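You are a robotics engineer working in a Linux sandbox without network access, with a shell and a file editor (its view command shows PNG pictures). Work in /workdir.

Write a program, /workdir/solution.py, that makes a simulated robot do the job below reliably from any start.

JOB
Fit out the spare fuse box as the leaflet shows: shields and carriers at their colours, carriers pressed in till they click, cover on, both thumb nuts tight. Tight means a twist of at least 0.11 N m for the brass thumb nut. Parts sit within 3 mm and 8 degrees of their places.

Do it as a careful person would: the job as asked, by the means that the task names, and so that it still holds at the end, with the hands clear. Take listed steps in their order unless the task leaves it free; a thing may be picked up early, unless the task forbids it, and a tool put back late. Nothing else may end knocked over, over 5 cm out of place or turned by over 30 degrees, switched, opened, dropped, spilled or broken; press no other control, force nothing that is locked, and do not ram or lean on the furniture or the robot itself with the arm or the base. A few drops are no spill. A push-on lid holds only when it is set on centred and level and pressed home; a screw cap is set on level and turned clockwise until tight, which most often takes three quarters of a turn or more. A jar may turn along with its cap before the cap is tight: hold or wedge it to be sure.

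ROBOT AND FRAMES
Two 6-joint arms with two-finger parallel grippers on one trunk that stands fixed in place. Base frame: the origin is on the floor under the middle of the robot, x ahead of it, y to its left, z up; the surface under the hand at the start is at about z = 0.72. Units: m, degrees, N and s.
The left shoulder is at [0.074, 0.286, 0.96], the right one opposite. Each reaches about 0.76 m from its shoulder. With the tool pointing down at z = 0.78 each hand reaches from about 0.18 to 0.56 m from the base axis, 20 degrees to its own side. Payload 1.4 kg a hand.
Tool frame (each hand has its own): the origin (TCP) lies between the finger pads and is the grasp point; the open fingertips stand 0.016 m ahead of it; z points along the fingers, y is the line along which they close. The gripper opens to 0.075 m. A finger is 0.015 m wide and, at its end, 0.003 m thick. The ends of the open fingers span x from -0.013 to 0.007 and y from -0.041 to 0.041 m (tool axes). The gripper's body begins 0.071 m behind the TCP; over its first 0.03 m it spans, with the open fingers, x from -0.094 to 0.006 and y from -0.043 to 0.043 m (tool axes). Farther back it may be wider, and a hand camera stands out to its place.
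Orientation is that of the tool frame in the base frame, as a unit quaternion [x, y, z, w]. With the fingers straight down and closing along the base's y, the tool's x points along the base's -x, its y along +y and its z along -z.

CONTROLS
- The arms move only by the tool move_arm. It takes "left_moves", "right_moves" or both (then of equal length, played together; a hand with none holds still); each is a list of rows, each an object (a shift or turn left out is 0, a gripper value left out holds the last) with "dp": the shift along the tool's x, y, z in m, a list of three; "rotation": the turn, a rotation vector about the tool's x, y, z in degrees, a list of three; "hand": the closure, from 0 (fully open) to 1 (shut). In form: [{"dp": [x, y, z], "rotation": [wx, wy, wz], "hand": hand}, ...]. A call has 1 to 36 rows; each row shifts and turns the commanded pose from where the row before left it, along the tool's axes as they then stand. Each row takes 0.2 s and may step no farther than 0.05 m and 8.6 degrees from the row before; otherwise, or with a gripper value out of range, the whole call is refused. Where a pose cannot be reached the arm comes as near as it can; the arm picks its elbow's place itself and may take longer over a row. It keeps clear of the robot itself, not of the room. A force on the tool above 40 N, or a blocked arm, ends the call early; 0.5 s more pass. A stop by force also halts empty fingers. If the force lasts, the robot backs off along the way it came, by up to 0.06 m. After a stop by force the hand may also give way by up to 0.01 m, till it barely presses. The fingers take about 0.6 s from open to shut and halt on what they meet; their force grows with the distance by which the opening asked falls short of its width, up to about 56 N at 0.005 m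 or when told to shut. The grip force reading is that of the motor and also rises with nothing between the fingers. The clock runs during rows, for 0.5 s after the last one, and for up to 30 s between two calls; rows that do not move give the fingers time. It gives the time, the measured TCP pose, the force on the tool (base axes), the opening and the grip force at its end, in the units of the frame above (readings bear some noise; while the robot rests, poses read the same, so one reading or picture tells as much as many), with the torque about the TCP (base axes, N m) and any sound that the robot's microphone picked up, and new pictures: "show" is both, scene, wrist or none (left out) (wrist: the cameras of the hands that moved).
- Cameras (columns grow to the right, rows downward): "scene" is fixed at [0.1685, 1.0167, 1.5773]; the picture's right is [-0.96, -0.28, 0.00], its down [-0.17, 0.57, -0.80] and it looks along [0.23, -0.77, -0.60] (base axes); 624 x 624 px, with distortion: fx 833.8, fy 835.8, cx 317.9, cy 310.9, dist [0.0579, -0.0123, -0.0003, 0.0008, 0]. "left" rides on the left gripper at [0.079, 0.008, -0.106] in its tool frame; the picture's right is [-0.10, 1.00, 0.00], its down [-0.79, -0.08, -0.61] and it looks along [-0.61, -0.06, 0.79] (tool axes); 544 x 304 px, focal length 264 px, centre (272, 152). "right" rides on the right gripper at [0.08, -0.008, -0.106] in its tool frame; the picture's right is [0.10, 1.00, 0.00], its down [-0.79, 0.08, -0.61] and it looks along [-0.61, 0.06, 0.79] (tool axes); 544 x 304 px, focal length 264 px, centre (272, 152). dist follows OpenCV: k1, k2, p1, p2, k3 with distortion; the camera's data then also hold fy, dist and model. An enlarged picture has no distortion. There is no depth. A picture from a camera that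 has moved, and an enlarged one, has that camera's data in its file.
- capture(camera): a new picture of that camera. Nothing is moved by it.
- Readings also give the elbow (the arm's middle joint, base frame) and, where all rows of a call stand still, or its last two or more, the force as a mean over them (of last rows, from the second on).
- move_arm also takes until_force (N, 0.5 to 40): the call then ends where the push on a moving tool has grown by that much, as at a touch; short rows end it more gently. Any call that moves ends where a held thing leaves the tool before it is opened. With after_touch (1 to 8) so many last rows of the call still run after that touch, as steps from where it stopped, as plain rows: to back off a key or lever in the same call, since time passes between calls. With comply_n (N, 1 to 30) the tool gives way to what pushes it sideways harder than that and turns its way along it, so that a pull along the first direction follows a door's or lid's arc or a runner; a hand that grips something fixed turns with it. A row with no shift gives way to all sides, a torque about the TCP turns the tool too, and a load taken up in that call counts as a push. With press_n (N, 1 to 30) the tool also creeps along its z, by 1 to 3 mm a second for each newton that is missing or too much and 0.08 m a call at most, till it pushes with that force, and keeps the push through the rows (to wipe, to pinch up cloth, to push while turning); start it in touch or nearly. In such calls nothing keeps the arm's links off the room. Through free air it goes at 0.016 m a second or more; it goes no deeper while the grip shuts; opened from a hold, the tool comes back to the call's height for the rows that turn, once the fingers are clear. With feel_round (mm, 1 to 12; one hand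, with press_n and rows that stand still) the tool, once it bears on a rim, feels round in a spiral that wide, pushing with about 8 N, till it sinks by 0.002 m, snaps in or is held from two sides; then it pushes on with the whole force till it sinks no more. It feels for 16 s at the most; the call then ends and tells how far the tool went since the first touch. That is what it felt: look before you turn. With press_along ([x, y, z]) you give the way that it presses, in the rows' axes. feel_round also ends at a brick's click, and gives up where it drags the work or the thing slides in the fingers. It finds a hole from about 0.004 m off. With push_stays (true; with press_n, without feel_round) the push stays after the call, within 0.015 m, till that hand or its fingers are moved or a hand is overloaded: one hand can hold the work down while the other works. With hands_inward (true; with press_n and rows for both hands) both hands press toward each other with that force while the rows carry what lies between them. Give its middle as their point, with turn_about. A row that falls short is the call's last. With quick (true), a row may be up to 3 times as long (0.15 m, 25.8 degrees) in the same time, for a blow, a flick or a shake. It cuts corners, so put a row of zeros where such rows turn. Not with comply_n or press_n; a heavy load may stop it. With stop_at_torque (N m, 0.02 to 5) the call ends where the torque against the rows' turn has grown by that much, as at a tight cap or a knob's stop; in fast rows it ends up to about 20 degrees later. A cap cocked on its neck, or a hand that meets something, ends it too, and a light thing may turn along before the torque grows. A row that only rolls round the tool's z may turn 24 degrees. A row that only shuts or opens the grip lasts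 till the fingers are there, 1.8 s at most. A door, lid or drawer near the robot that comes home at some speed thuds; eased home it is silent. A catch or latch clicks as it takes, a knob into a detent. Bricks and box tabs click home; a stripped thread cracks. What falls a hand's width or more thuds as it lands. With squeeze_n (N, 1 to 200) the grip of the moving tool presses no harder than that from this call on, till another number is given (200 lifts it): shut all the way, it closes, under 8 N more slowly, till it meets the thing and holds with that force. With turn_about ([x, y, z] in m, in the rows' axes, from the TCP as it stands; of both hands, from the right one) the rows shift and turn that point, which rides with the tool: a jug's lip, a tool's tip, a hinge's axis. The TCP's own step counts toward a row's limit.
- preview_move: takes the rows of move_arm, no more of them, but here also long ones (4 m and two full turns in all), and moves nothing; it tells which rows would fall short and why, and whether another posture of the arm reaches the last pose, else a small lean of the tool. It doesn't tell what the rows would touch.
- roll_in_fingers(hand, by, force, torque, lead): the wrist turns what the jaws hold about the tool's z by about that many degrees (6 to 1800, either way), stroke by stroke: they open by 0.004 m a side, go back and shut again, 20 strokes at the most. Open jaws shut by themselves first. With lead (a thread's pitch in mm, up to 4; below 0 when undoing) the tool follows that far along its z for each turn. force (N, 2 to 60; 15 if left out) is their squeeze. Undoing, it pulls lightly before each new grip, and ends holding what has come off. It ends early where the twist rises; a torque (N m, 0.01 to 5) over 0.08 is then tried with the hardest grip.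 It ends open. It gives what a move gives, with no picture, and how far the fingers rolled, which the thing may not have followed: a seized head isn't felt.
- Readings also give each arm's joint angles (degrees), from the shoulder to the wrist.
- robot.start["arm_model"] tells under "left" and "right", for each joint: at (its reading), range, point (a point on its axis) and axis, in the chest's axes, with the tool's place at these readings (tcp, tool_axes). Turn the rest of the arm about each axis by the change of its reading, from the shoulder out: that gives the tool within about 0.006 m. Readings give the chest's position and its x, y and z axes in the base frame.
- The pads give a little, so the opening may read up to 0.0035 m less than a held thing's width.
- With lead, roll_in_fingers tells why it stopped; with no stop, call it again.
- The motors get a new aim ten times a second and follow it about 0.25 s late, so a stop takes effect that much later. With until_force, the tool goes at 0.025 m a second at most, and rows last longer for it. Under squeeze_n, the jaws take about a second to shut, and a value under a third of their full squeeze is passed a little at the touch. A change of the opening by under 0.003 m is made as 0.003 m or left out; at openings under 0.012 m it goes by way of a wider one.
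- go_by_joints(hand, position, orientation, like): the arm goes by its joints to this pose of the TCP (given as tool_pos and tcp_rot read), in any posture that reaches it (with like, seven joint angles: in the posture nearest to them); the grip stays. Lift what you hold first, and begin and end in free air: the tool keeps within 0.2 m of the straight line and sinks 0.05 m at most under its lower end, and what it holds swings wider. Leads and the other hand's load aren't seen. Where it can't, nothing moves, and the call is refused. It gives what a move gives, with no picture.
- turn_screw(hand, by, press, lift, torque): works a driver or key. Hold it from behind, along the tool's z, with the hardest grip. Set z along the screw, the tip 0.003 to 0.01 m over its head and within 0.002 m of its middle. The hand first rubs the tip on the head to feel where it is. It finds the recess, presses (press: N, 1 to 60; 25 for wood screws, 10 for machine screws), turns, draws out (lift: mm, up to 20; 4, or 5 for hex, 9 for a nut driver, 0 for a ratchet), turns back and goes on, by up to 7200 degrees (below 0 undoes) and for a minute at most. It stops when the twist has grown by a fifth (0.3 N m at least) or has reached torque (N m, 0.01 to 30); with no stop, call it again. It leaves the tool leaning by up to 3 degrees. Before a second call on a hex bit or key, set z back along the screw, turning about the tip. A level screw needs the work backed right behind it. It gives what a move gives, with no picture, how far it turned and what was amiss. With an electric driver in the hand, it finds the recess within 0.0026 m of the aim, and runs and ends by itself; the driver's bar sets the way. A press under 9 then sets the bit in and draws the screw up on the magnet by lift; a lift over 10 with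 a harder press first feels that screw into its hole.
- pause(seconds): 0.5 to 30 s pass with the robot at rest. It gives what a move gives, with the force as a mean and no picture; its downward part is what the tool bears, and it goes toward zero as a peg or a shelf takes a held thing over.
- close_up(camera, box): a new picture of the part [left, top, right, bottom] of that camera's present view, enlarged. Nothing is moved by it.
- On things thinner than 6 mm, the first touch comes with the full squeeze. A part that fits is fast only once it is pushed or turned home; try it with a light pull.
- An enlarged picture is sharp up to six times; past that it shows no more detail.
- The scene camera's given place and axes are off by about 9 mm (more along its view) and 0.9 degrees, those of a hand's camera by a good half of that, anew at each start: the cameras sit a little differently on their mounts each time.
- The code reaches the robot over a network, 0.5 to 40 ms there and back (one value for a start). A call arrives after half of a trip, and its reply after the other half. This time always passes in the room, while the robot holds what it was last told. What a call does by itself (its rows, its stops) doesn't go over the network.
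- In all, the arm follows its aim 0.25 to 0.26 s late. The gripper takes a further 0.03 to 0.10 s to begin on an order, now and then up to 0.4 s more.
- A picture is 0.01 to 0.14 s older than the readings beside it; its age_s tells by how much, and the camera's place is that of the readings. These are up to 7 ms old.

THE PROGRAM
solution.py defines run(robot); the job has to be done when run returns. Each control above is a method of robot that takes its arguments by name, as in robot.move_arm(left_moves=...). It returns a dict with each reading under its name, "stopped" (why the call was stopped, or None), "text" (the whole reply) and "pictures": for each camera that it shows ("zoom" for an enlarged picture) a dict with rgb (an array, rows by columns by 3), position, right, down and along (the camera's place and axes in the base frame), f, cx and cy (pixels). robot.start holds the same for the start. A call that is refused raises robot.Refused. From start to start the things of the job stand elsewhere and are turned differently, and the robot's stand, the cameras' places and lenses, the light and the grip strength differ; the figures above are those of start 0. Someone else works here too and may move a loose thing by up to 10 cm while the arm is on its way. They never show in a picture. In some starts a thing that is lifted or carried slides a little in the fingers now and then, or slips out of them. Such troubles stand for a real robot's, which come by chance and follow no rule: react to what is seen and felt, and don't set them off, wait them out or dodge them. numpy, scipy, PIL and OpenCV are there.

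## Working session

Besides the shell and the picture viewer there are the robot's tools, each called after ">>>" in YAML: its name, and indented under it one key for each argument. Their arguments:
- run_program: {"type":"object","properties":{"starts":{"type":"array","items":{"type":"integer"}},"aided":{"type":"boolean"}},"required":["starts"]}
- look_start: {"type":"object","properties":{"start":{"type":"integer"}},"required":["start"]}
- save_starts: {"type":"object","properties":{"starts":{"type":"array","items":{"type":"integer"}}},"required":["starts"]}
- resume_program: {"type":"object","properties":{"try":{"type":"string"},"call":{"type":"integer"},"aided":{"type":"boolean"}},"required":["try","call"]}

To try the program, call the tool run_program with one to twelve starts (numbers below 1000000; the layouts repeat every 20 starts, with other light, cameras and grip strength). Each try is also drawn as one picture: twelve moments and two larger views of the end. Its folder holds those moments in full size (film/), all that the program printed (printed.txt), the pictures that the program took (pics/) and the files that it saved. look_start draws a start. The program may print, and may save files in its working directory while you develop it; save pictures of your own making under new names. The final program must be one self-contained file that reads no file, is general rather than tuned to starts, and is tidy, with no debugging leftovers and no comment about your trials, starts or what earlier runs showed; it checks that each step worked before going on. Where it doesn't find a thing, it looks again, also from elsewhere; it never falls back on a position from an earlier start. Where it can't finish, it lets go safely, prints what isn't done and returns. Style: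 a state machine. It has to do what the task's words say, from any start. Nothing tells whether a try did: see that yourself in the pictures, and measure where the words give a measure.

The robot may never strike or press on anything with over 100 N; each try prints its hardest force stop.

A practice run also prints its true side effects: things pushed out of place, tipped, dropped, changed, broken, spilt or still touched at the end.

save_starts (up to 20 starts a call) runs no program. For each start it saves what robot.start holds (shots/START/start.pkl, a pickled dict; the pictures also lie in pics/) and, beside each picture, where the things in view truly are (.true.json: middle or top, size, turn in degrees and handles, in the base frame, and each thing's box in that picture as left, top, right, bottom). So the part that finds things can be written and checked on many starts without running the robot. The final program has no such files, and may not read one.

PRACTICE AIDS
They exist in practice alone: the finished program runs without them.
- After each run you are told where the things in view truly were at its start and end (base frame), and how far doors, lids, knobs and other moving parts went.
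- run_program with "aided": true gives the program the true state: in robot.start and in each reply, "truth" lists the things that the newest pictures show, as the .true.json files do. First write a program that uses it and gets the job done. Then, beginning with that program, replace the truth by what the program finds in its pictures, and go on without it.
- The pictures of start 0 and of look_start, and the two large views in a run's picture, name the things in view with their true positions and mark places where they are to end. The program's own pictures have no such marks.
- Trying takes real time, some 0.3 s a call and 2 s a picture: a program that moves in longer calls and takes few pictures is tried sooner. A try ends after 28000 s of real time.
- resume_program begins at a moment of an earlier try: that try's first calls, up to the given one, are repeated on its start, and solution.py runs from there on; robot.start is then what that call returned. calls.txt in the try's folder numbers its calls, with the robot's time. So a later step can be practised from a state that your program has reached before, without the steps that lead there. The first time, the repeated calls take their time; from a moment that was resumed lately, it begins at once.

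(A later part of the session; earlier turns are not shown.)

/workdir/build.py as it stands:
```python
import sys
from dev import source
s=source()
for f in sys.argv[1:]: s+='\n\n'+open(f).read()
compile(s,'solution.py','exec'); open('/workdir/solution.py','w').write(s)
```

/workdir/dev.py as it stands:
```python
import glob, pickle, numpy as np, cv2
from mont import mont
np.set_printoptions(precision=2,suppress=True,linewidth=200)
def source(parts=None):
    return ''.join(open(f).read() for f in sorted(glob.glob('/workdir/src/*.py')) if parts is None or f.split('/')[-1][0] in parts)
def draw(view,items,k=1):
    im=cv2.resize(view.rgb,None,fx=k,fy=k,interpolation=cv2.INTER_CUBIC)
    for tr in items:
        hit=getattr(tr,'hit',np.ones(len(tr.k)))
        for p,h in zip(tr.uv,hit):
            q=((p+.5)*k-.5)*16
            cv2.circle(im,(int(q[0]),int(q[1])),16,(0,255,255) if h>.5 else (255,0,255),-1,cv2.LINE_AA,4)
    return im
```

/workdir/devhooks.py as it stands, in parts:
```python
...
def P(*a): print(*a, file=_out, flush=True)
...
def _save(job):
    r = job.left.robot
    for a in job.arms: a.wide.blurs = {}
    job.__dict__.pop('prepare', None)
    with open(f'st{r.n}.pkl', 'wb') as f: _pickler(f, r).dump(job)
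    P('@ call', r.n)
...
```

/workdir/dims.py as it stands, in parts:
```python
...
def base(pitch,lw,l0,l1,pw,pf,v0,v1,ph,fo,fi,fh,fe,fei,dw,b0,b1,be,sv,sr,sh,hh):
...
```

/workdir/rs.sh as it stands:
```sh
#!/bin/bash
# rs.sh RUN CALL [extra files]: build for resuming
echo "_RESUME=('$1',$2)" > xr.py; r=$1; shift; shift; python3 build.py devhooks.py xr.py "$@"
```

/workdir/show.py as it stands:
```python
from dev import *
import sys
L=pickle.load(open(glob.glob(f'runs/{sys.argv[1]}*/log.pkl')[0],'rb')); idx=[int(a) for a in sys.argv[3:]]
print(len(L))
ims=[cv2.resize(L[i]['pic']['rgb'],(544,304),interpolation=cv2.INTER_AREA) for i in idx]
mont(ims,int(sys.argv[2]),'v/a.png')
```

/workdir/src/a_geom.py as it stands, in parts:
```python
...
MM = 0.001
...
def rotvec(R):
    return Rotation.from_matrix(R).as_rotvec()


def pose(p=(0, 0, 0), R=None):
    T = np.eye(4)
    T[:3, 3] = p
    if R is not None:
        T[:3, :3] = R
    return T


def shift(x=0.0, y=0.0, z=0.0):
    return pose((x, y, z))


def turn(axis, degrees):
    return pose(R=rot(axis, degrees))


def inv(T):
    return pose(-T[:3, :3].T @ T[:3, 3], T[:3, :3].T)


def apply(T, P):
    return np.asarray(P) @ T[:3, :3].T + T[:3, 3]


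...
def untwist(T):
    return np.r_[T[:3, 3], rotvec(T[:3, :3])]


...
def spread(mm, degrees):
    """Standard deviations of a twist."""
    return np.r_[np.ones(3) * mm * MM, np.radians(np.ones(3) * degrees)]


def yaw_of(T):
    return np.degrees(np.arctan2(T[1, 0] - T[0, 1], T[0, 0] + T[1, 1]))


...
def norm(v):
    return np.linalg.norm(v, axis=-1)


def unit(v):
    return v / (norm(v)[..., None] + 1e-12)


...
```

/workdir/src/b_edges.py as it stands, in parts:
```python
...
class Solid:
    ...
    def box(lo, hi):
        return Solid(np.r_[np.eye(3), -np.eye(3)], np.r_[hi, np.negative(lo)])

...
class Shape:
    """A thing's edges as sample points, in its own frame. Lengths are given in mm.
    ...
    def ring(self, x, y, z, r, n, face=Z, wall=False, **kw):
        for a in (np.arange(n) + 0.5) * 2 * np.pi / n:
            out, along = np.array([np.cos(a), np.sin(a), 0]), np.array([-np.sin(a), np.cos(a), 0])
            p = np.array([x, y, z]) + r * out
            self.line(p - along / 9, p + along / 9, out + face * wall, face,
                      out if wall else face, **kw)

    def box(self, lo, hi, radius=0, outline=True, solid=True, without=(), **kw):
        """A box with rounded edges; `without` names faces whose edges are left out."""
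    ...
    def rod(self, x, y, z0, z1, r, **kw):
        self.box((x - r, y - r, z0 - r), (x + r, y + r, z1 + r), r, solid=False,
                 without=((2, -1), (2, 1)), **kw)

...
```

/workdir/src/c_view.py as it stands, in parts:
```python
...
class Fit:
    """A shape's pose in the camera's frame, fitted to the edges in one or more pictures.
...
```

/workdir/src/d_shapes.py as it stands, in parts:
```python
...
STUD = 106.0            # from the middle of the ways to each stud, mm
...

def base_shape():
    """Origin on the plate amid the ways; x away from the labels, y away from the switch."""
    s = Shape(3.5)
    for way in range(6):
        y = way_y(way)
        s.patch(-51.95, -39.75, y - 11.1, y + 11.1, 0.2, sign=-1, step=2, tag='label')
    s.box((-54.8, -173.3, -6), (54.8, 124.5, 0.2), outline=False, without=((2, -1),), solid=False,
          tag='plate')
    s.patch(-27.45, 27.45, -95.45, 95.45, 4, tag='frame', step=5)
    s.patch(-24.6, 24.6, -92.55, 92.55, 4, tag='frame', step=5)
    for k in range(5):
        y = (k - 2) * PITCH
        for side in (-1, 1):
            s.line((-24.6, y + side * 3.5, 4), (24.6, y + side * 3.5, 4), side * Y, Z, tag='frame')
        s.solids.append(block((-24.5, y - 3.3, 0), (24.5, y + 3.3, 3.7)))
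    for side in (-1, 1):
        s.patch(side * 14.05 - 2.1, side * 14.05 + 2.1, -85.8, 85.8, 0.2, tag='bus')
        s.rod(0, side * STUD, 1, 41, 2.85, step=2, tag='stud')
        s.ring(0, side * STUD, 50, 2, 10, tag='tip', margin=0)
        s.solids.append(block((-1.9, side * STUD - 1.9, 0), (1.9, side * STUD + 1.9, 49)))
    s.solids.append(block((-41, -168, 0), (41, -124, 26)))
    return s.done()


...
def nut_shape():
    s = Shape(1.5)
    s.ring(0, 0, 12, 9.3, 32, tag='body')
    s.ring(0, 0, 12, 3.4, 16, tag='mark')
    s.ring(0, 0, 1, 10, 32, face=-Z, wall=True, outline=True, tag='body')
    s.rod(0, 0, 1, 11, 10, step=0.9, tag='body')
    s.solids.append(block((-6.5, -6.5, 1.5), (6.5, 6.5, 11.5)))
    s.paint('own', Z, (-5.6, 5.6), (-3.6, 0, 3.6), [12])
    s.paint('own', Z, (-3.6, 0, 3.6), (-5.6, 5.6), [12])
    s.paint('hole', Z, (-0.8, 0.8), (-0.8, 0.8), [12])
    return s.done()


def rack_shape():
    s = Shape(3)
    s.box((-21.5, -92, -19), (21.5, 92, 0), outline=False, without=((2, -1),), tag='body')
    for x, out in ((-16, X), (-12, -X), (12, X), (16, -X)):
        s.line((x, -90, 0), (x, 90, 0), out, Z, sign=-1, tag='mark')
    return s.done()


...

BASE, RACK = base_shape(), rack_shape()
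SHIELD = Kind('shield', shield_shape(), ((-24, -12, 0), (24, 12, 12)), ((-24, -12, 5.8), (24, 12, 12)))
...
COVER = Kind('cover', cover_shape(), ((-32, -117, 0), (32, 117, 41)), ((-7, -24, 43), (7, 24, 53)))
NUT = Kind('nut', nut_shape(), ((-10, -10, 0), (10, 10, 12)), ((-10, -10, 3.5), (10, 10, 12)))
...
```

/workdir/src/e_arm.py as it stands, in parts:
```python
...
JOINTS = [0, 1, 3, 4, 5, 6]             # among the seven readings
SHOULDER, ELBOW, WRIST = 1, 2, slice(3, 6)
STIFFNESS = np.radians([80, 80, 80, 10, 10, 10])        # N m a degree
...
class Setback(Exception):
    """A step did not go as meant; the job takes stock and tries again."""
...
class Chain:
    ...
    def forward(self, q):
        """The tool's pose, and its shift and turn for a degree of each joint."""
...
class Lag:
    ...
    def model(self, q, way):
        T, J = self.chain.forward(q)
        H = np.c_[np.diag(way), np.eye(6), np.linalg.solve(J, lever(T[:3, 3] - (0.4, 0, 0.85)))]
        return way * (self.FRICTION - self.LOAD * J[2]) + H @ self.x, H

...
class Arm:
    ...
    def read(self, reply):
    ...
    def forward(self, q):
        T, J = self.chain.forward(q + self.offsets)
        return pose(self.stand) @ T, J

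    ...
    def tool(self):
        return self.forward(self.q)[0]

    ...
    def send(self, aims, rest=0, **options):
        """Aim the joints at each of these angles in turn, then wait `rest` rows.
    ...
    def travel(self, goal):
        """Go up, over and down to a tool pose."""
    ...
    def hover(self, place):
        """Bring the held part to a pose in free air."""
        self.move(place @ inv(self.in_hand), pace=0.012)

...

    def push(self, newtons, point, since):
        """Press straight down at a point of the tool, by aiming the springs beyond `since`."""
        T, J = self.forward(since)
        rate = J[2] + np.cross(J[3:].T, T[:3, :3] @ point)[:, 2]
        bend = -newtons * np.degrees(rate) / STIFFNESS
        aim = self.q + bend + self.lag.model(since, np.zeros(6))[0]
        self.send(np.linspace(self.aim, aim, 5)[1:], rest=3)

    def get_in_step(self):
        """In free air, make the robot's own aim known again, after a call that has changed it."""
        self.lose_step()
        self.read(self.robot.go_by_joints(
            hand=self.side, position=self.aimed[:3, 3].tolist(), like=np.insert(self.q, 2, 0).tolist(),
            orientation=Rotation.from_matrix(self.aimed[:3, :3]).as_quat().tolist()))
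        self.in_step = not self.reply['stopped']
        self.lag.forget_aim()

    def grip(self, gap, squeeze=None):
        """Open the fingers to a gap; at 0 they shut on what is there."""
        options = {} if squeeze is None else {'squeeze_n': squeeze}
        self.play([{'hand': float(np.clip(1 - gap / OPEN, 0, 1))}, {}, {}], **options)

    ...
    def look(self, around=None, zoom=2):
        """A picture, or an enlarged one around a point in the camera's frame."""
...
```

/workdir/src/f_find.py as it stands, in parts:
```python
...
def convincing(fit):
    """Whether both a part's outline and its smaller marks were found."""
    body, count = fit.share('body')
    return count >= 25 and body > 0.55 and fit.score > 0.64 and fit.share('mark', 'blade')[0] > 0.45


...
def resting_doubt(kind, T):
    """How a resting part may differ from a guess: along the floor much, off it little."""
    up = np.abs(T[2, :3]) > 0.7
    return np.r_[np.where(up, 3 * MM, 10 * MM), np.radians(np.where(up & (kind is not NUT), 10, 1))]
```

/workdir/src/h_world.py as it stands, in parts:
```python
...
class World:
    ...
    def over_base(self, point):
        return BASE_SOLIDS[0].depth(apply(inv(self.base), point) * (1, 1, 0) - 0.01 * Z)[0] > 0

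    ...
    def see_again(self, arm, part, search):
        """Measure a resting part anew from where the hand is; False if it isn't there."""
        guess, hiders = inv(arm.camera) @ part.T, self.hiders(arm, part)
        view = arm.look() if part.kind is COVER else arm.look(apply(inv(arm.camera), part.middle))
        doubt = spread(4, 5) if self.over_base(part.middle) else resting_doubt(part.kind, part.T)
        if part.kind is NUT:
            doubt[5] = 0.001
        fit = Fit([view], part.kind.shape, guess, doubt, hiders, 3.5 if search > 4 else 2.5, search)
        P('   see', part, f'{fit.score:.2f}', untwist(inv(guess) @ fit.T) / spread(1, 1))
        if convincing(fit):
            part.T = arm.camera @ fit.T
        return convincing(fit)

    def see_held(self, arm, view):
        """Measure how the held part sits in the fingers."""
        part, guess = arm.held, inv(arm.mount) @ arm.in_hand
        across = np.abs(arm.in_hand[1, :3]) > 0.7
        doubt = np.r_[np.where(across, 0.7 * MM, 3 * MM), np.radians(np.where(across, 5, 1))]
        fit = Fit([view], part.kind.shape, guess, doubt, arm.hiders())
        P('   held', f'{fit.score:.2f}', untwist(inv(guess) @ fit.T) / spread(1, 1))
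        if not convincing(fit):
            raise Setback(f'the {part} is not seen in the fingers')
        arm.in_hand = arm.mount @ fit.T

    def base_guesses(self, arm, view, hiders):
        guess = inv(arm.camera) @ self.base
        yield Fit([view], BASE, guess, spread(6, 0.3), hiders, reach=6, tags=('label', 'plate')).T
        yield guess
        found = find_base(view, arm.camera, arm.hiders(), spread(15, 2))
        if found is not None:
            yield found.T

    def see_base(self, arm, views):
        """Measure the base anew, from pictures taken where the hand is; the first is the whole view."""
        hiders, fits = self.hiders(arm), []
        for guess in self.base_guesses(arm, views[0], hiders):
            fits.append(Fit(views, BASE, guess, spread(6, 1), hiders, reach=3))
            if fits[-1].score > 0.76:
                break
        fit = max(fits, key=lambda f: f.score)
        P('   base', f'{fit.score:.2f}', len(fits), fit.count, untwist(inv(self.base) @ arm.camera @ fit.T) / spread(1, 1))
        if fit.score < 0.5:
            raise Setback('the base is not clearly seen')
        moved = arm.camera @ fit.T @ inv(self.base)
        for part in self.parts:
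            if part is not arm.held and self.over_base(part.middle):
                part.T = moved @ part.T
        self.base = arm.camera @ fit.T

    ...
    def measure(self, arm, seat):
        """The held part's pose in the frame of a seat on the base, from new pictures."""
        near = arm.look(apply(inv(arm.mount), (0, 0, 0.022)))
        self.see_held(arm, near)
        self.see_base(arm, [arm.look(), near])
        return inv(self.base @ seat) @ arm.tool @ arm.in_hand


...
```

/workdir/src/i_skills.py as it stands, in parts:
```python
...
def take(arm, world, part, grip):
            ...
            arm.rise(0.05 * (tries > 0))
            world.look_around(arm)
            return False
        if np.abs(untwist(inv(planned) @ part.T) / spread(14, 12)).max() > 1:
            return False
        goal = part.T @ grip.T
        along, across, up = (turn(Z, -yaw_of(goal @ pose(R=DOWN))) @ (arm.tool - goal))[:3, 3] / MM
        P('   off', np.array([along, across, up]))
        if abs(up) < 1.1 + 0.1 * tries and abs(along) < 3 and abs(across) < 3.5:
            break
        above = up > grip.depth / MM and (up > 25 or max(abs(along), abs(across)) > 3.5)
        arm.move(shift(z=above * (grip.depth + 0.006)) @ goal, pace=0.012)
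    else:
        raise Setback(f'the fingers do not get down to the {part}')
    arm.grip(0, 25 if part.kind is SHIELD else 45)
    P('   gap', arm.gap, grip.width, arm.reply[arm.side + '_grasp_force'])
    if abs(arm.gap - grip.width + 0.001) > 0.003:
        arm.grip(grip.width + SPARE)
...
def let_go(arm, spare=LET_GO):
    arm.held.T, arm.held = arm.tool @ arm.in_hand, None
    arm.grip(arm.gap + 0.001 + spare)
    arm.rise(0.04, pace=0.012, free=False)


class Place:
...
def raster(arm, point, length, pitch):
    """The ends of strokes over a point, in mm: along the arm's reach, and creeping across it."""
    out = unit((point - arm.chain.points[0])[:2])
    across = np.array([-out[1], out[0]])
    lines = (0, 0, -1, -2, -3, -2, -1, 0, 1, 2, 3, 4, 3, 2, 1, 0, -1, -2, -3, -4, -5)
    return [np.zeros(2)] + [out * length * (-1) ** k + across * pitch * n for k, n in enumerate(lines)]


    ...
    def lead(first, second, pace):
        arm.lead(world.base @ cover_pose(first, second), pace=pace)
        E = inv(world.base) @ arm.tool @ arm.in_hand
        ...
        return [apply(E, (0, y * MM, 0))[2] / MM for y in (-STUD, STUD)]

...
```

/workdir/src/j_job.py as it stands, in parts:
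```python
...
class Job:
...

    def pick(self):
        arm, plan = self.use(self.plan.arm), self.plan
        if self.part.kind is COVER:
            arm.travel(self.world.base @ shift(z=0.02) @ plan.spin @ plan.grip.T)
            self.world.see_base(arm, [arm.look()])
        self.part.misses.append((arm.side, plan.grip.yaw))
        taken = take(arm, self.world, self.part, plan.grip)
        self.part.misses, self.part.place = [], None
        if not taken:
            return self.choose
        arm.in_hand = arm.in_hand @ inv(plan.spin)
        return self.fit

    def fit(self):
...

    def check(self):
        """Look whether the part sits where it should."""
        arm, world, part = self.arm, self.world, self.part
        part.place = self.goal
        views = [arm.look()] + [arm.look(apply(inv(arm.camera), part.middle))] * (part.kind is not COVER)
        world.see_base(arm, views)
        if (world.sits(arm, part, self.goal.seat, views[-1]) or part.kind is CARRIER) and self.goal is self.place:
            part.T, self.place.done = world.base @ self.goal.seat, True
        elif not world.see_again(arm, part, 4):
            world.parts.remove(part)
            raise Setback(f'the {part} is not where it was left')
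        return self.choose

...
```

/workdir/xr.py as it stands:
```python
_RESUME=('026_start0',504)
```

```bash
cd /workdir && python3 - <<'E'
p='src/d_shapes.py'; s=open(p).read()
s=s.replace("s.ring(0, 0, 12, 9.3, 32","s.ring(0, 0, 12, 9.45, 32")
s=s.replace('''def base_shape():
    """Origin on the plate amid the ways; x away from the labels, y away from the switch."""
    s = Shape(3.5)
''','''def base_shape(covered):
    """Origin on the plate amid the ways; x away from the labels, y away from the switch."""
    s = Shape(3.5)
    if covered:
        s.box((-32, -117, 0), (32, 117, 41), outline=False, tag='plate')
        s.box((-7, -24, 41), (7, 24, 53), outline=False, margin=2, tag='handle')
''')
s=s.replace('''        s.rod(0, side * STUD, 1, 41, 2.85, step=2, tag='stud')
''','''        s.rod(0, side * STUD, 1, 41, 2.85, step=2, tag='stud')
        s.rod(0, side * STUD, 42, 48, 2.85, step=1, tag='stud')
''')
s=s.replace("BASE, RACK = base_shape(), rack_shape()","BASE, COVERED, RACK = base_shape(False), base_shape(True), rack_shape()")
open(p,'w').write(s)
p='src/h_world.py'; s=open(p).read()
s=s.replace('''        yield Fit([view], BASE, guess, spread(6, 0.3), hiders, reach=6, tags=('label', 'plate')).T
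''','''        yield Fit([view], shape, guess, spread(6, 0.3), hiders, reach=6, tags=('label', 'plate')).T
''').replace("def base_guesses(self, arm, view, hiders):","def base_guesses(self, arm, view, shape, hiders):")
s=s.replace('''        hiders, fits = self.hiders(arm), []
        for guess in self.base_guesses(arm, views[0], hiders):
            fits.append(Fit(views, BASE, guess, spread(6, 1), hiders, reach=3))
''','''        cover = [p for p in self.parts if p.kind is COVER and p.place and p.place.done]
        shape, hiders, fits = COVERED if cover else BASE, self.hiders(arm, *cover), []
        for guess in self.base_guesses(arm, views[0], shape, hiders):
            fits.append(Fit(views, shape, guess, spread(6, 1), hiders, reach=3))
''')
s=s.replace('''        doubt = spread(4, 5) if self.over_base(part.middle) else resting_doubt(part.kind, part.T)
        if part.kind is NUT:
            doubt[5] = 0.001
''','''        doubt = resting_doubt(part.kind, part.T)
        if self.over_base(part.middle) and part.kind is not NUT:
            doubt = spread(4, 5)
        if search < 5:
            doubt[:3] = 1.5 * MM
''')
open(p,'w').write(s)
p='src/i_skills.py'; s=open(p).read()
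s=s.replace("        if abs(up) < 1.1 + 0.1 * tries and abs(along) < 3 and abs(across) < 3.5:\n","        fine = np.array([1.8 if part.kind is NUT else 3, 3.5, 0.18 * grip.depth / MM])\n        if (np.abs([along, across, up]) < fine * (1 + 0.12 * tries)).all():\n")
open(p,'w').write(s)
E
cat > x2.py <<'E'
def _prep(job):
    job.fit0=job.fit
def set_nut(arm, world, place):
    arm.travel(world.base @ place.seat @ shift(z=0.022) @ inv(arm.in_hand))
    P('in hand',arm.in_hand[:3,3]*1000)
    def meas(t):
        E = world.measure(arm, place.seat)
        P('  nut',t, E[:3, 3] / MM, np.degrees(rotvec(E[:3, :3])), arm.force); return E
    E=meas('high')
    spin=turn(Z,yaw_of(E))
    at = lambda p, height: world.base @ place.seat @ pose(np.r_[p, height] * MM) @ spin
    arm.hover(at((0, 0), 13)); meas('hover')
    for p in raster(arm, world.base[:3,3], 4, 1.2)[:10]:
        arm.lead(at(p, 3), pace=0.001); meas(p)
E
python3 - <<'E'
p='/workdir/src/j_job.py'; s=open(p).read()
print(s[s.index('    def pick'):s.index('    def check')])
E
./rs.sh 027_start0 559 x2.py
```

```text
    def pick(self):
        arm, plan = self.use(self.plan.arm), self.plan
        if self.part.kind is COVER:
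            arm.travel(self.world.base @ shift(z=0.02) @ plan.spin @ plan.grip.T)
            self.world.see_base(arm, [arm.look()])
        self.part.misses.append((arm.side, plan.grip.yaw))
        taken = take(arm, self.world, self.part, plan.grip)
        self.part.misses, self.part.place = [], None
        if not taken:
            return self.choose
        arm.in_hand = arm.in_hand @ inv(plan.spin)
        return self.fit

    def fit(self):
        arm, world, goal = self.arm, self.world, self.goal
        if goal.kind is SHIELD:
            set_shield(arm, world, goal, self.plan.side)
        elif goal.kind is CARRIER:
            set_carrier(arm, world, goal, self.plan.side)
            if goal is self.place:
                press_carrier(arm)
                if not arm.clicked and world.measure(arm, goal.seat)[2, 3] > 0.003:
                    raise Setback(f'the {goal} does not click')
            let_go(arm)
        elif goal.kind is COVER:
            set_cover(arm, world)
        elif goal.on_stud:
            set_nut(arm, world, goal)
            return None
        else:
            set_down(arm, world, goal)
        return self.check
```

>>> resume_program:
  try: "027_start0"
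  call: 559
  aided: true

```text
start 0: the program ran to its end; ended at 897 s after 49 calls; force stops 0; side effects: fb nut1 is still touched; picture: runs/028_start0/film.png
truly, at the start (base frame, m): six-way fuse base middle [0.458, -0.039, 0.755], turned -93.0 degrees; green fuse shield middle [0.462, 0.261, 0.73], turned -15.0 degrees; red fuse shield middle [0.384, 0.347, 0.73], turned -89.0 degrees; yellow fuse shield middle [0.473, 0.208, 0.73], turned -89.0 degrees; blue fuse shield middle [0.387, 0.207, 0.73], turned -89.0 degrees; white fuse shield middle [0.47, 0.348, 0.73], turned -89.0 degrees; white fuse shield middle [0.385, 0.277, 0.73], turned -89.0 degrees; fuse cover middle [0.565, 0.28, 0.75], turned -89.0 degrees; green fuse carrier middle [0.396, -0.405, 0.745], turned -90.0 degrees; red fuse carrier middle [0.482, -0.265, 0.745], turned -90.0 degrees; yellow fuse carrier middle [0.396, -0.265, 0.745], turned -90.0 degrees; blue fuse carrier middle [0.482, -0.335, 0.745], turned -90.0 degrees; white fuse carrier middle [0.396, -0.335, 0.745], turned -90.0 degrees; white fuse carrier middle [0.482, -0.405, 0.745], turned -90.0 degrees; brass thumb nut middle [0.539, -0.269, 0.73], turned -51.0 degrees; brass thumb nut middle [0.568, -0.375, 0.73], turned -90.0 degrees
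truly, at the end (base frame, m): six-way fuse base middle [0.459, -0.039, 0.755], turned -93.0 degrees; fuse cover middle [0.46, -0.015, 0.766], turned -93.0 degrees; brass thumb nut middle [0.539, -0.269, 0.73], turned -51.0 degrees; brass thumb nut middle [0.469, 0.087, 0.796], turned -84.0 degrees; fuse shield tray middle [0.477, 0.279, 0.728], turned -89.0 degrees; fuse carrier tray middle [0.488, -0.335, 0.731], turned -90.0 degrees; fuse box leaflet middle [0.783, -0.07, 0.853], turned -93.0 degrees
```

```bash
cd /workdir && cat runs/028*/log.txt | cut -c1-130
```

```text
# choose 797.9
@ call 559
== brass nut -> brass nut left 1.3 30 0 0
# pick 797.9
   see brass nut 0.78 [-2.13 -1.22 -2.77 -0.4   0.33  0.06]
   off [ 3.99 -2.6  56.93]
   see brass nut 0.75 [-0.7   0.44 -0.93 -0.88  1.3  -0.  ]
   off [ 1.75 -1.99 17.34]
   see brass nut 0.71 [-0.42  0.82  0.34 -1.08 -0.17 -0.18]
   off [ 0.84 -0.42 -2.08]
   see brass nut 0.74 [ 1.43  0.55  0.41  0.5   0.19 -0.04]
   off [-0.99 -0.23  0.57]
   gap 0.0178 0.02 41.8
   held 0.81 [ 0.52  0.24  0.72 -0.35  0.15 -0.  ]
# fit 848.8
in hand [-1.27 -0.05 18.47]
   held 0.80 [ 0.01  0.   -0.02 -0.06 -0.01 -0.  ]
   base 0.77 1 262 [-1.65  0.51 -2.69 -0.43 -0.57  0.25]
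  nut high [ 3.42  1.09 25.18] [ 0.34  0.57 -0.08] [ 4.4  -2.28 -0.48]
   held 0.80 [-0.05 -0.08  0.05 -0.16 -0.03 -0.  ]
   base 0.77 1 249 [-1.54 -3.02  0.22  0.11  0.02 -0.1 ]
  nut hover [ 0.75  2.16 12.42] [-0.2   0.13  0.08] [ 4.06 -1.72 -1.27]
   held 0.77 [-0.12 -0.04  0.11 -0.13  0.2  -0.  ]
   base 0.78 1 242 [-1.18  0.17 -2.64  0.24  0.09 -0.13]
  nut [0. 0.] [2.12 1.46 9.48] [-0.35 -0.08  0.24] [-0.46  0.9   2.65]
   held 0.80 [-0.03  0.04 -0.04  0.05  0.14 -0.  ]
   base 0.77 1 225 [ 0.57  0.3   0.21 -0.12 -0.    0.09]
  nut [ 3.09 -2.54] [ 5.85 -0.51  9.51] [-0.06 -0.53  0.11] [-4.18  2.77  2.28]
   held 0.80 [ 0.08  0.01 -0.08 -0.03 -0.1   0.  ]
   base 0.78 1 223 [ 0.18  0.42  1.47 -0.05 -0.04  0.01]
  nut [-3.09  2.54] [ 5.72 -0.49  9.68] [-0.83 -2.37  0.1 ] [ 4.39 -2.09  1.64]
   held 0.80 [-0.04  0.    0.05 -0.03  0.07 -0.  ]
   base 0.78 1 237 [-0.68 -0.94 -0.9   0.    0.08 -0.08]
  nut [ 2.33 -3.47] [ 5.18 -2.16  9.4 ] [-0.19 -0.56  0.03] [-3.4   2.57  1.24]
   held 0.78 [-0.03 -0.01  0.01  0.01  0.09  0.  ]
   base 0.78 1 241 [ 1.03  0.55  1.31 -0.12 -0.11  0.09]
  nut [-4.61  0.69] [ 3.87 -1.8   9.64] [-0.6  -1.76  0.05] [ 4.14 -2.01  1.39]
   held 0.81 [-0.03 -0.03  0.07  0.09  0.03  0.  ]
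   base 0.78 1 256 [-0.8  -0.03 -2.4   0.5   0.11  0.18]
  nut [ 0.8  -5.32] [ 3.6  -4.42  9.61] [-0.51 -0.52 -0.24] [-2.98  2.27  0.96]
   held 0.81 [ 0.09  0.03 -0.11 -0.02 -0.1   0.  ]
   base 0.77 1 256 [ 0.86  1.36  1.22 -0.05 -0.19 -0.07]
  nut [-4.61  0.69] [ 3.29 -4.27  9.73] [-0.87 -1.98 -0.14] [ 4.18 -2.07  1.1 ]
   held 0.81 [-0.09 -0.03  0.12 -0.    0.09 -0.  ]
   base 0.78 1 256 [-0.43 -0.22 -1.02  0.03  0.19  0.11]
  nut [ 2.33 -3.47] [ 3.63 -4.39  9.54] [-0.49 -0.41 -0.22] [-3.98  2.17  1.54]
   held 0.81 [-0.01  0.    0.   -0.02  0.01  0.  ]
   base 0.78 1 255 [ 2.05  2.3   0.98  0.07 -0.21  0.24]
  nut [-3.09  2.54] [ 3.46 -4.2   9.78] [-0.97 -1.78 -0.4 ] [ 4.23 -2.47  1.63]
   held 0.81 [ 0.1   0.   -0.08 -0.09 -0.21  0.  ]
   base 0.78 1 249 [-0.68  0.13 -1.49  0.08  0.13 -0.03]
  nut [ 3.85 -1.61] [ 4.43 -3.64  9.48] [-0.33 -0.63 -0.37] [-4.77  1.03  1.22]
```

```bash
cd /workdir && cat > x2.py <<'E'
def set_nut(arm, world, place):
    arm.travel(world.base @ place.seat @ shift(z=0.018) @ inv(arm.in_hand))
    P('in hand',arm.in_hand[:3,3]*1000)
    def meas(t):
        E = world.measure(arm, place.seat)
        P('  nut',t, E[:3, 3] / MM, np.degrees(rotvec(E[:3, :3]))); return E[:2,3]/MM, E[2,3]/MM
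    at = lambda p, height: world.base @ place.seat @ pose(np.r_[p, height] * MM)
    meas('high')
    arm.hover(at((0, 0), 12)); meas('hover')
    arm.lead(at((0,0),5.5)); m,z=meas('down')
    pull=4; way=unit(-m)
    for k in range(12):
        if z<8: break
        if m@way>1: way=unit(-m); pull=max(4,pull-3)
        elif norm(m)>1.2: way=unit(-m)
        arm.lead(at(way*pull, 5.5), pace=0.001); m,z=meas((way*pull).round(1)); pull+=2
    arm.lead(at(m,4)); m,z=meas('relax')
    arm.lead(at(m,0)); m,z=meas('deeper')
    _save(JOB)
def _prep(job): global JOB; JOB=job
E
./rs.sh 027_start0 559 x2.py
```

```text
(no output)
```

>>> resume_program:
  try: "027_start0"
  call: 559
  aided: true

```text
start 0: the program ran to its end; ended at 861 s after 28 calls; force stops 0; side effects: fb nut1 is still touched; picture: runs/029_start0/film.png
truly, at the start (base frame, m): six-way fuse base middle [0.458, -0.039, 0.755], turned -93.0 degrees; green fuse shield middle [0.462, 0.261, 0.73], turned -15.0 degrees; red fuse shield middle [0.384, 0.347, 0.73], turned -89.0 degrees; yellow fuse shield middle [0.473, 0.208, 0.73], turned -89.0 degrees; blue fuse shield middle [0.387, 0.207, 0.73], turned -89.0 degrees; white fuse shield middle [0.47, 0.348, 0.73], turned -89.0 degrees; white fuse shield middle [0.385, 0.277, 0.73], turned -89.0 degrees; fuse cover middle [0.565, 0.28, 0.75], turned -89.0 degrees; green fuse carrier middle [0.396, -0.405, 0.745], turned -90.0 degrees; red fuse carrier middle [0.482, -0.265, 0.745], turned -90.0 degrees; yellow fuse carrier middle [0.396, -0.265, 0.745], turned -90.0 degrees; blue fuse carrier middle [0.482, -0.335, 0.745], turned -90.0 degrees; white fuse carrier middle [0.396, -0.335, 0.745], turned -90.0 degrees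; white fuse carrier middle [0.482, -0.405, 0.745], turned -90.0 degrees; brass thumb nut middle [0.539, -0.269, 0.73], turned -51.0 degrees; brass thumb nut middle [0.568, -0.375, 0.73], turned -90.0 degrees
truly, at the end (base frame, m): six-way fuse base middle [0.459, -0.039, 0.755], turned -93.0 degrees; fuse cover middle [0.46, -0.015, 0.766], turned -93.0 degrees; brass thumb nut middle [0.539, -0.269, 0.73], turned -51.0 degrees; brass thumb nut middle [0.465, 0.092, 0.793], turned -86.0 degrees; fuse shield tray middle [0.477, 0.279, 0.728], turned -89.0 degrees; fuse carrier tray middle [0.488, -0.335, 0.731], turned -90.0 degrees; fuse box leaflet middle [0.783, -0.07, 0.853], turned -93.0 degrees
fit: the brass nut is not seen in the fingers
```

```bash
cd /workdir && grep -e ' nut ' -e off -e hand -e @ runs/029*/log.txt | grep -v see | cut -c1-130
```

```text
@ call 559
== brass nut -> brass nut left 1.3 30 0 0
   off [ 5.1  -2.69 55.55]
   off [ 0.86  0.44 16.29]
   off [ 1.49 -4.69  1.84]
   off [ 0.92 -1.49  3.87]
   off [ 1.13 -1.18  3.66]
   off [ 0.66 -0.83  0.7 ]
in hand [ 1.61 -0.12 19.47]
  nut high [ 3.17  1.85 20.46] [0.54 0.65 0.21]
  nut hover [ 0.68  2.51 10.97] [-0.14  0.43  0.11]
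  nut down [ 1.95  1.03 10.09] [-0.06 -0.22  0.39]
```

```bash
cd /workdir && tail -4 runs/029*/log.txt | cut -c1-130; python3 show.py 029 2 -3 -1
```

```text
  nut down [ 1.95  1.03 10.09] [-0.06 -0.22  0.39]
   held 0.72 [-0.34 -0.09 -0.11 -0.36  2.29 -0.  ]
!! the brass nut is not seen in the fingers
# recover 860.6
14
```

View /workdir/v/a.png

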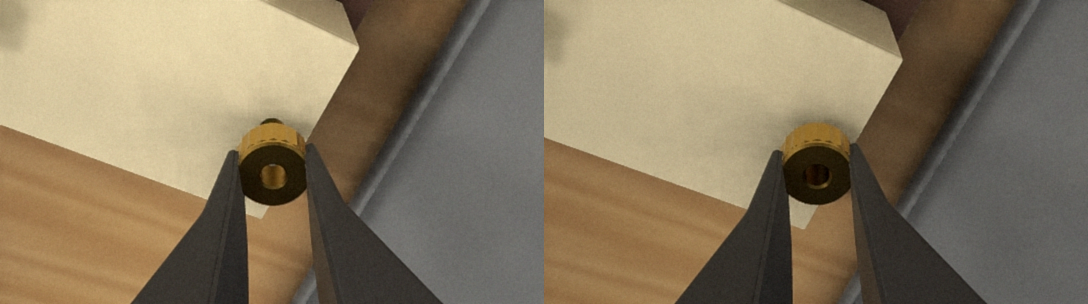

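```bash
cd /workdir && python3 - <<'E'
p='src/h_world.py'; s=open(p).read()
s=s.replace('''        if not convincing(fit):
            raise Setback(f'the {part} is not seen in the fingers')''','''        if fit.score < 0.6 or fit.count < 25:
            raise Setback(f'the {part} is not seen in the fingers')''')
open(p,'w').write(s)
s=open('x2.py').read()
s=s.replace("    _save(JOB)\n",'''    arm.lead(at(m,4)); m,z=meas('relax')
    _save(JOB)
    for k,(by,tq) in enumerate(((360,0.2),(1800,0.2),(1800,0.2))):
        r=arm.robot.roll_in_fingers(hand=arm.side,by=by,force=15,torque=tq,lead=1.0); arm.read(r)
        P([l for l in r['text'].splitlines() if not l.startswith(('right','chest'))], [k for k in r if not k.startswith(('left','right','chest'))])
        part=arm.held; part.T=arm.tool@arm.in_hand; near=arm.look(apply(inv(arm.mount), (0, 0, 0.022))); world.see_base(arm,[arm.look(),near]); world.see_again(arm,part,6)
        P('  at',untwist(inv(world.base@place.seat)@part.T)/spread(1,1), (inv(world.base@place.seat)@arm.tool)[:3,3]*1000)
''')
open('x2.py','w').write(s)
E
./rs.sh 027_start0 559 x2.py
```

```text
(no output)
```

>>> resume_program:
  try: "027_start0"
  call: 559
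  aided: true

```text
start 0: the program ran to its end; ended at 1005 s after 51 calls; force stops 0; side effects: fb cover is still touched; fb nut1 is still touched; picture: runs/030_start0/film.png
truly, at the start (base frame, m): six-way fuse base middle [0.458, -0.039, 0.755], turned -93.0 degrees; green fuse shield middle [0.462, 0.261, 0.73], turned -15.0 degrees; red fuse shield middle [0.384, 0.347, 0.73], turned -89.0 degrees; yellow fuse shield middle [0.473, 0.208, 0.73], turned -89.0 degrees; blue fuse shield middle [0.387, 0.207, 0.73], turned -89.0 degrees; white fuse shield middle [0.47, 0.348, 0.73], turned -89.0 degrees; white fuse shield middle [0.385, 0.277, 0.73], turned -89.0 degrees; fuse cover middle [0.565, 0.28, 0.75], turned -89.0 degrees; green fuse carrier middle [0.396, -0.405, 0.745], turned -90.0 degrees; red fuse carrier middle [0.482, -0.265, 0.745], turned -90.0 degrees; yellow fuse carrier middle [0.396, -0.265, 0.745], turned -90.0 degrees; blue fuse carrier middle [0.482, -0.335, 0.745], turned -90.0 degrees; white fuse carrier middle [0.396, -0.335, 0.745], turned -90.0 degrees; white fuse carrier middle [0.482, -0.405, 0.745], turned -90.0 degrees; brass thumb nut middle [0.539, -0.269, 0.73], turned -51.0 degrees; brass thumb nut middle [0.568, -0.375, 0.73], turned -90.0 degrees
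truly, at the end (base frame, m): six-way fuse base middle [0.46, -0.039, 0.755], turned -93.0 degrees; fuse cover middle [0.461, -0.015, 0.767], turned -93.0 degrees; brass thumb nut middle [0.539, -0.269, 0.73], turned -51.0 degrees; brass thumb nut middle [0.467, 0.091, 0.793], turned 151.0 degrees; fuse shield tray middle [0.477, 0.279, 0.728], turned -89.0 degrees; fuse carrier tray middle [0.488, -0.335, 0.731], turned -90.0 degrees; fuse box leaflet middle [0.783, -0.07, 0.853], turned -93.0 degrees
```

```bash
cd /workdir && grep -v -e see -e off -e held -e '   base' runs/030*/log.txt | cut -c1-900
```

```text
# choose 797.9
@ call 559
== brass nut -> brass nut left 1.3 30 0 0
# pick 797.9
   gap 0.0178 0.02 42.1
# fit 850.2
in hand [-0.46 -0.16 17.37]
  nut high [ 5.12  0.42 20.97] [0.12 0.38 0.07]
  nut hover [ 1.87  1.58 12.91] [-0.05  0.01  0.2 ]
  nut down [2.96 1.12 9.86] [-0.2  -0.02  0.19]
  nut [-3.7 -1.4] [2.08 0.35 9.84] [-0.14 -1.03  0.1 ]
  nut [-5.9 -1. ] [0.   0.39 6.91] [-0.4  -3.1   0.03]
  nut relax [-0.24  0.57  6.53] [-0.45  1.62 -0.38]
  nut deeper [0.09 0.39 6.76] [-0.64 -3.06  0.39]
  nut relax [-0.23  0.49  6.6 ] [-0.63  1.41 -0.39]
@ call 598
['time: 906.6', 'left_tool_pos: [0.4725, 0.0839, 0.8036]', 'left_tcp_rot: [0.922, 0.388, 0.0, -0.009]', 'left_wrist_force: [2.9, -0.9, -0.2]', 'left_moment: [-0.02, -0.17, 0.09]', 'left_finger_gap: 0.0194', 'left_grasp_force: 11.8', 'left_joint angles: [33.2, 49.8, 0.0, 74.0, 57.0, 90.6, -101.2]', 'left_elbow: [0.2459, 0.1791, 1.13]', 'fingers rolled: 170.0', 'strokes: 5', 'stopped: the arm has no room for the strokes'] ['stopped', 'text', 'time', 'fingers rolled', 'strokes', 'truth', 'pictures']
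  at [   3.44    5.55   -0.17   -8.5     3.97 -159.  ] [ 5.1   5.19 16.81]
['time: 936.3', 'left_tool_pos: [0.4783, 0.0863, 0.804]', 'left_tcp_rot: [0.964, 0.265, 0.007, -0.001]', 'left_wrist_force: [1.7, -0.4, -0.9]', 'left_moment: [-0.01, -0.04, 0.06]', 'left_finger_gap: 0.0184', 'left_grasp_force: 11.1', 'left_joint angles: [32.1, 46.9, 0.0, 79.4, 53.2, 90.7, -117.2]', 'left_elbow: [0.2401, 0.1871, 1.1398]', 'fingers rolled: 3.0', 'strokes: 3', 'stopped: the arm has no room for the strokes'] ['stopped', 'text', 'time', 'fingers rolled', 'strokes', 'truth', 'pictures']
  at [   8.29    7.36   -0.37   -7.39    2.25 -174.06] [ 9.55  7.19 16.64]
['time: 1005.1', 'left_tool_pos: [0.4794, 0.0853, 0.8001]', 'left_tcp_rot: [0.689, 0.725, -0.001, 0.017]', 'left_wrist_force: [3.0, -2.2, 1.7]', 'left_mean force: [2.76, -1.68, 2.23]', 'left_moment: [0.04, -0.04, -0.05]', 'left_finger_gap: 0.0421', 'left_grasp_force: 11.2', 'left_joint angles: [31.4, 57.1, 0.0, 60.8, 60.1, 89.5, -55.7]', 'left_elbow: [0.266, 0.174, 1.103]', 'fingers rolled: 2.0', 'strokes: 2', 'stopped: the grip shut on nothing'] ['stopped', 'text', 'time', 'fingers rolled', 'strokes', 'truth', 'pictures']
  at [  10.76    6.52   -2.4    -5.8     0.07 -112.03] [11.71  7.23 14.62]
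```

```bash
cd /workdir && python3 - <<'E'
p='src/e_arm.py'; s=open(p).read()
a=s.index('    def push('); b=s.index('    def get_in_step(')
s=s[:a]+'''    def bend(self, newtons, point, q):
        """How far past `q` the joints are aimed so that a point of the tool presses straight down."""
        T, J = self.forward(q)
        rate = J[2] + np.cross(J[3:].T, T[:3, :3] @ point)[:, 2]
        return self.lag.model(q, np.zeros(6))[0] - newtons * np.degrees(rate) / STIFFNESS

    def push(self, newtons, point, since):
        self.send(np.linspace(self.aim, self.q + self.bend(newtons, point, since), 5)[1:], rest=3)

    def roll(self, angle, newtons=0):
        """Turn the last joint alone to a reading, pressing meanwhile; the twist that it ends with."""
        q, way = self.q.copy(), np.sign(angle - self.q[ROLL])
        end = np.r_[q[:ROLL], angle]
        pressing, still = (self.bend(n, np.zeros(3), q) for n in (newtons, 0))
        self.send([q + pressing, end + pressing, end + still], rest=4)
        return way * (self.aim - self.q)[ROLL] * STIFFNESS[ROLL]

'''+s[b:]
s=s.replace("SHOULDER, ELBOW, WRIST = 1, 2, slice(3, 6)","ELBOW, ROLL = 2, 5")
open(p,'w').write(s)
E
cat > x2.py <<'E'
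def _prep(job):
    arm,world,place=job.arm,job.world,job.goal; part=arm.held
    cw=-np.sign(arm.forward(arm.q)[1][5,5]); P(cw,arm.q)
    def look():
        near=arm.look(apply(inv(arm.mount), (0, 0, 0.022))); world.see_base(arm,[arm.look(),near]); world.see_held(arm,near)
        P('  at',untwist(inv(world.base@place.seat)@arm.tool@arm.in_hand)/spread(1,1), 'in hand',arm.in_hand[:3,3]*1000)
    for k in range(22):
        if k: arm.grip(0,12)
        t=arm.roll(cw*70,2.5); P(k,'twist %.3f'%t,arm.reply['left_moment'],arm.gap,arm.reply['left_grasp_force'],arm.tool[:3,3]*1000)
        if k%3==0 or t>.2: look()
        if t>.2: break
        arm.grip(0.03); t=arm.roll(-cw*70); P('   back %.3f'%t,arm.tool[:3,3]*1000)
    for sq in (12,16,20):
        arm.grip(0.03); arm.roll(0); arm.grip(0,sq); t=arm.roll(cw*30,1); P(sq,'twist %.3f'%t,arm.reply['left_moment'],arm.reply['left_grasp_force']); look()
    let_go(arm,0.01)
    job.prepare=lambda:None
E
./rs.sh 030_start0 598 x2.py
```

```text
(no output)
```

>>> resume_program:
  try: "030_start0"
  call: 598
  aided: true

```text
start 0: the program crashed; ended at 881 s after 3 calls; force stops 0; side effects: fb nut1 is still touched; picture: runs/031_start0/film.png
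truly, at the start (base frame, m): six-way fuse base middle [0.458, -0.039, 0.755], turned -93.0 degrees; green fuse shield middle [0.462, 0.261, 0.73], turned -15.0 degrees; red fuse shield middle [0.384, 0.347, 0.73], turned -89.0 degrees; yellow fuse shield middle [0.473, 0.208, 0.73], turned -89.0 degrees; blue fuse shield middle [0.387, 0.207, 0.73], turned -89.0 degrees; white fuse shield middle [0.47, 0.348, 0.73], turned -89.0 degrees; white fuse shield middle [0.385, 0.277, 0.73], turned -89.0 degrees; fuse cover middle [0.565, 0.28, 0.75], turned -89.0 degrees; green fuse carrier middle [0.396, -0.405, 0.745], turned -90.0 degrees; red fuse carrier middle [0.482, -0.265, 0.745], turned -90.0 degrees; yellow fuse carrier middle [0.396, -0.265, 0.745], turned -90.0 degrees; blue fuse carrier middle [0.482, -0.335, 0.745], turned -90.0 degrees; white fuse carrier middle [0.396, -0.335, 0.745], turned -90.0 degrees; white fuse carrier middle [0.482, -0.405, 0.745], turned -90.0 degrees; brass thumb nut middle [0.539, -0.269, 0.73], turned -51.0 degrees; brass thumb nut middle [0.568, -0.375, 0.73], turned -90.0 degrees
truly, at the end (base frame, m): six-way fuse base middle [0.462, -0.013, 0.756], turned -99.0 degrees; fuse cover middle [0.465, 0.011, 0.767], turned -99.0 degrees; brass thumb nut middle [0.539, -0.269, 0.73], turned -51.0 degrees; brass thumb nut middle [0.484, 0.116, 0.793], turned 154.0 degrees; fuse shield tray middle [0.477, 0.279, 0.728], turned -89.0 degrees; fuse carrier tray middle [0.488, -0.335, 0.731], turned -90.0 degrees; fuse box leaflet middle [0.783, -0.07, 0.853], turned -93.0 degrees
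Traceback (most recent call last):
  File "solution.py", line 1799, in run
    try: _prep(job); job.run()
         ~~~~~^^^^^
  File "solution.py", line 1816, in _prep
    if k%3==0 or t>.2: look()
                       ~~~~^^
  File "solution.py", line 1811, in look
    near=arm.look(apply(inv(arm.mount), (0, 0, 0.022))); world.see_base(arm,[arm.look(),near]); world.see_held(arm,near)
                                                         ~~~~~~~~~~~~~~^^^^^^^^^^^^^^^^^^^^^^^
  File "solution.py", line 1308, in see_base
    raise Setback('the base is not clearly seen')
<run_path>.Setback: the base is not clearly seen
```

```bash
cd /workdir && grep -v -e see -e off -e held -e '   base' runs/031*/log.txt | cut -c1-200
```

```text
-1.0 [24.24 56.84 60.39 62.87 90.39 49.31]
0 twist 0.349 [0.07, -0.47, 0.05] 0.0184 44.7 [481.16 118.36 801.95]
```

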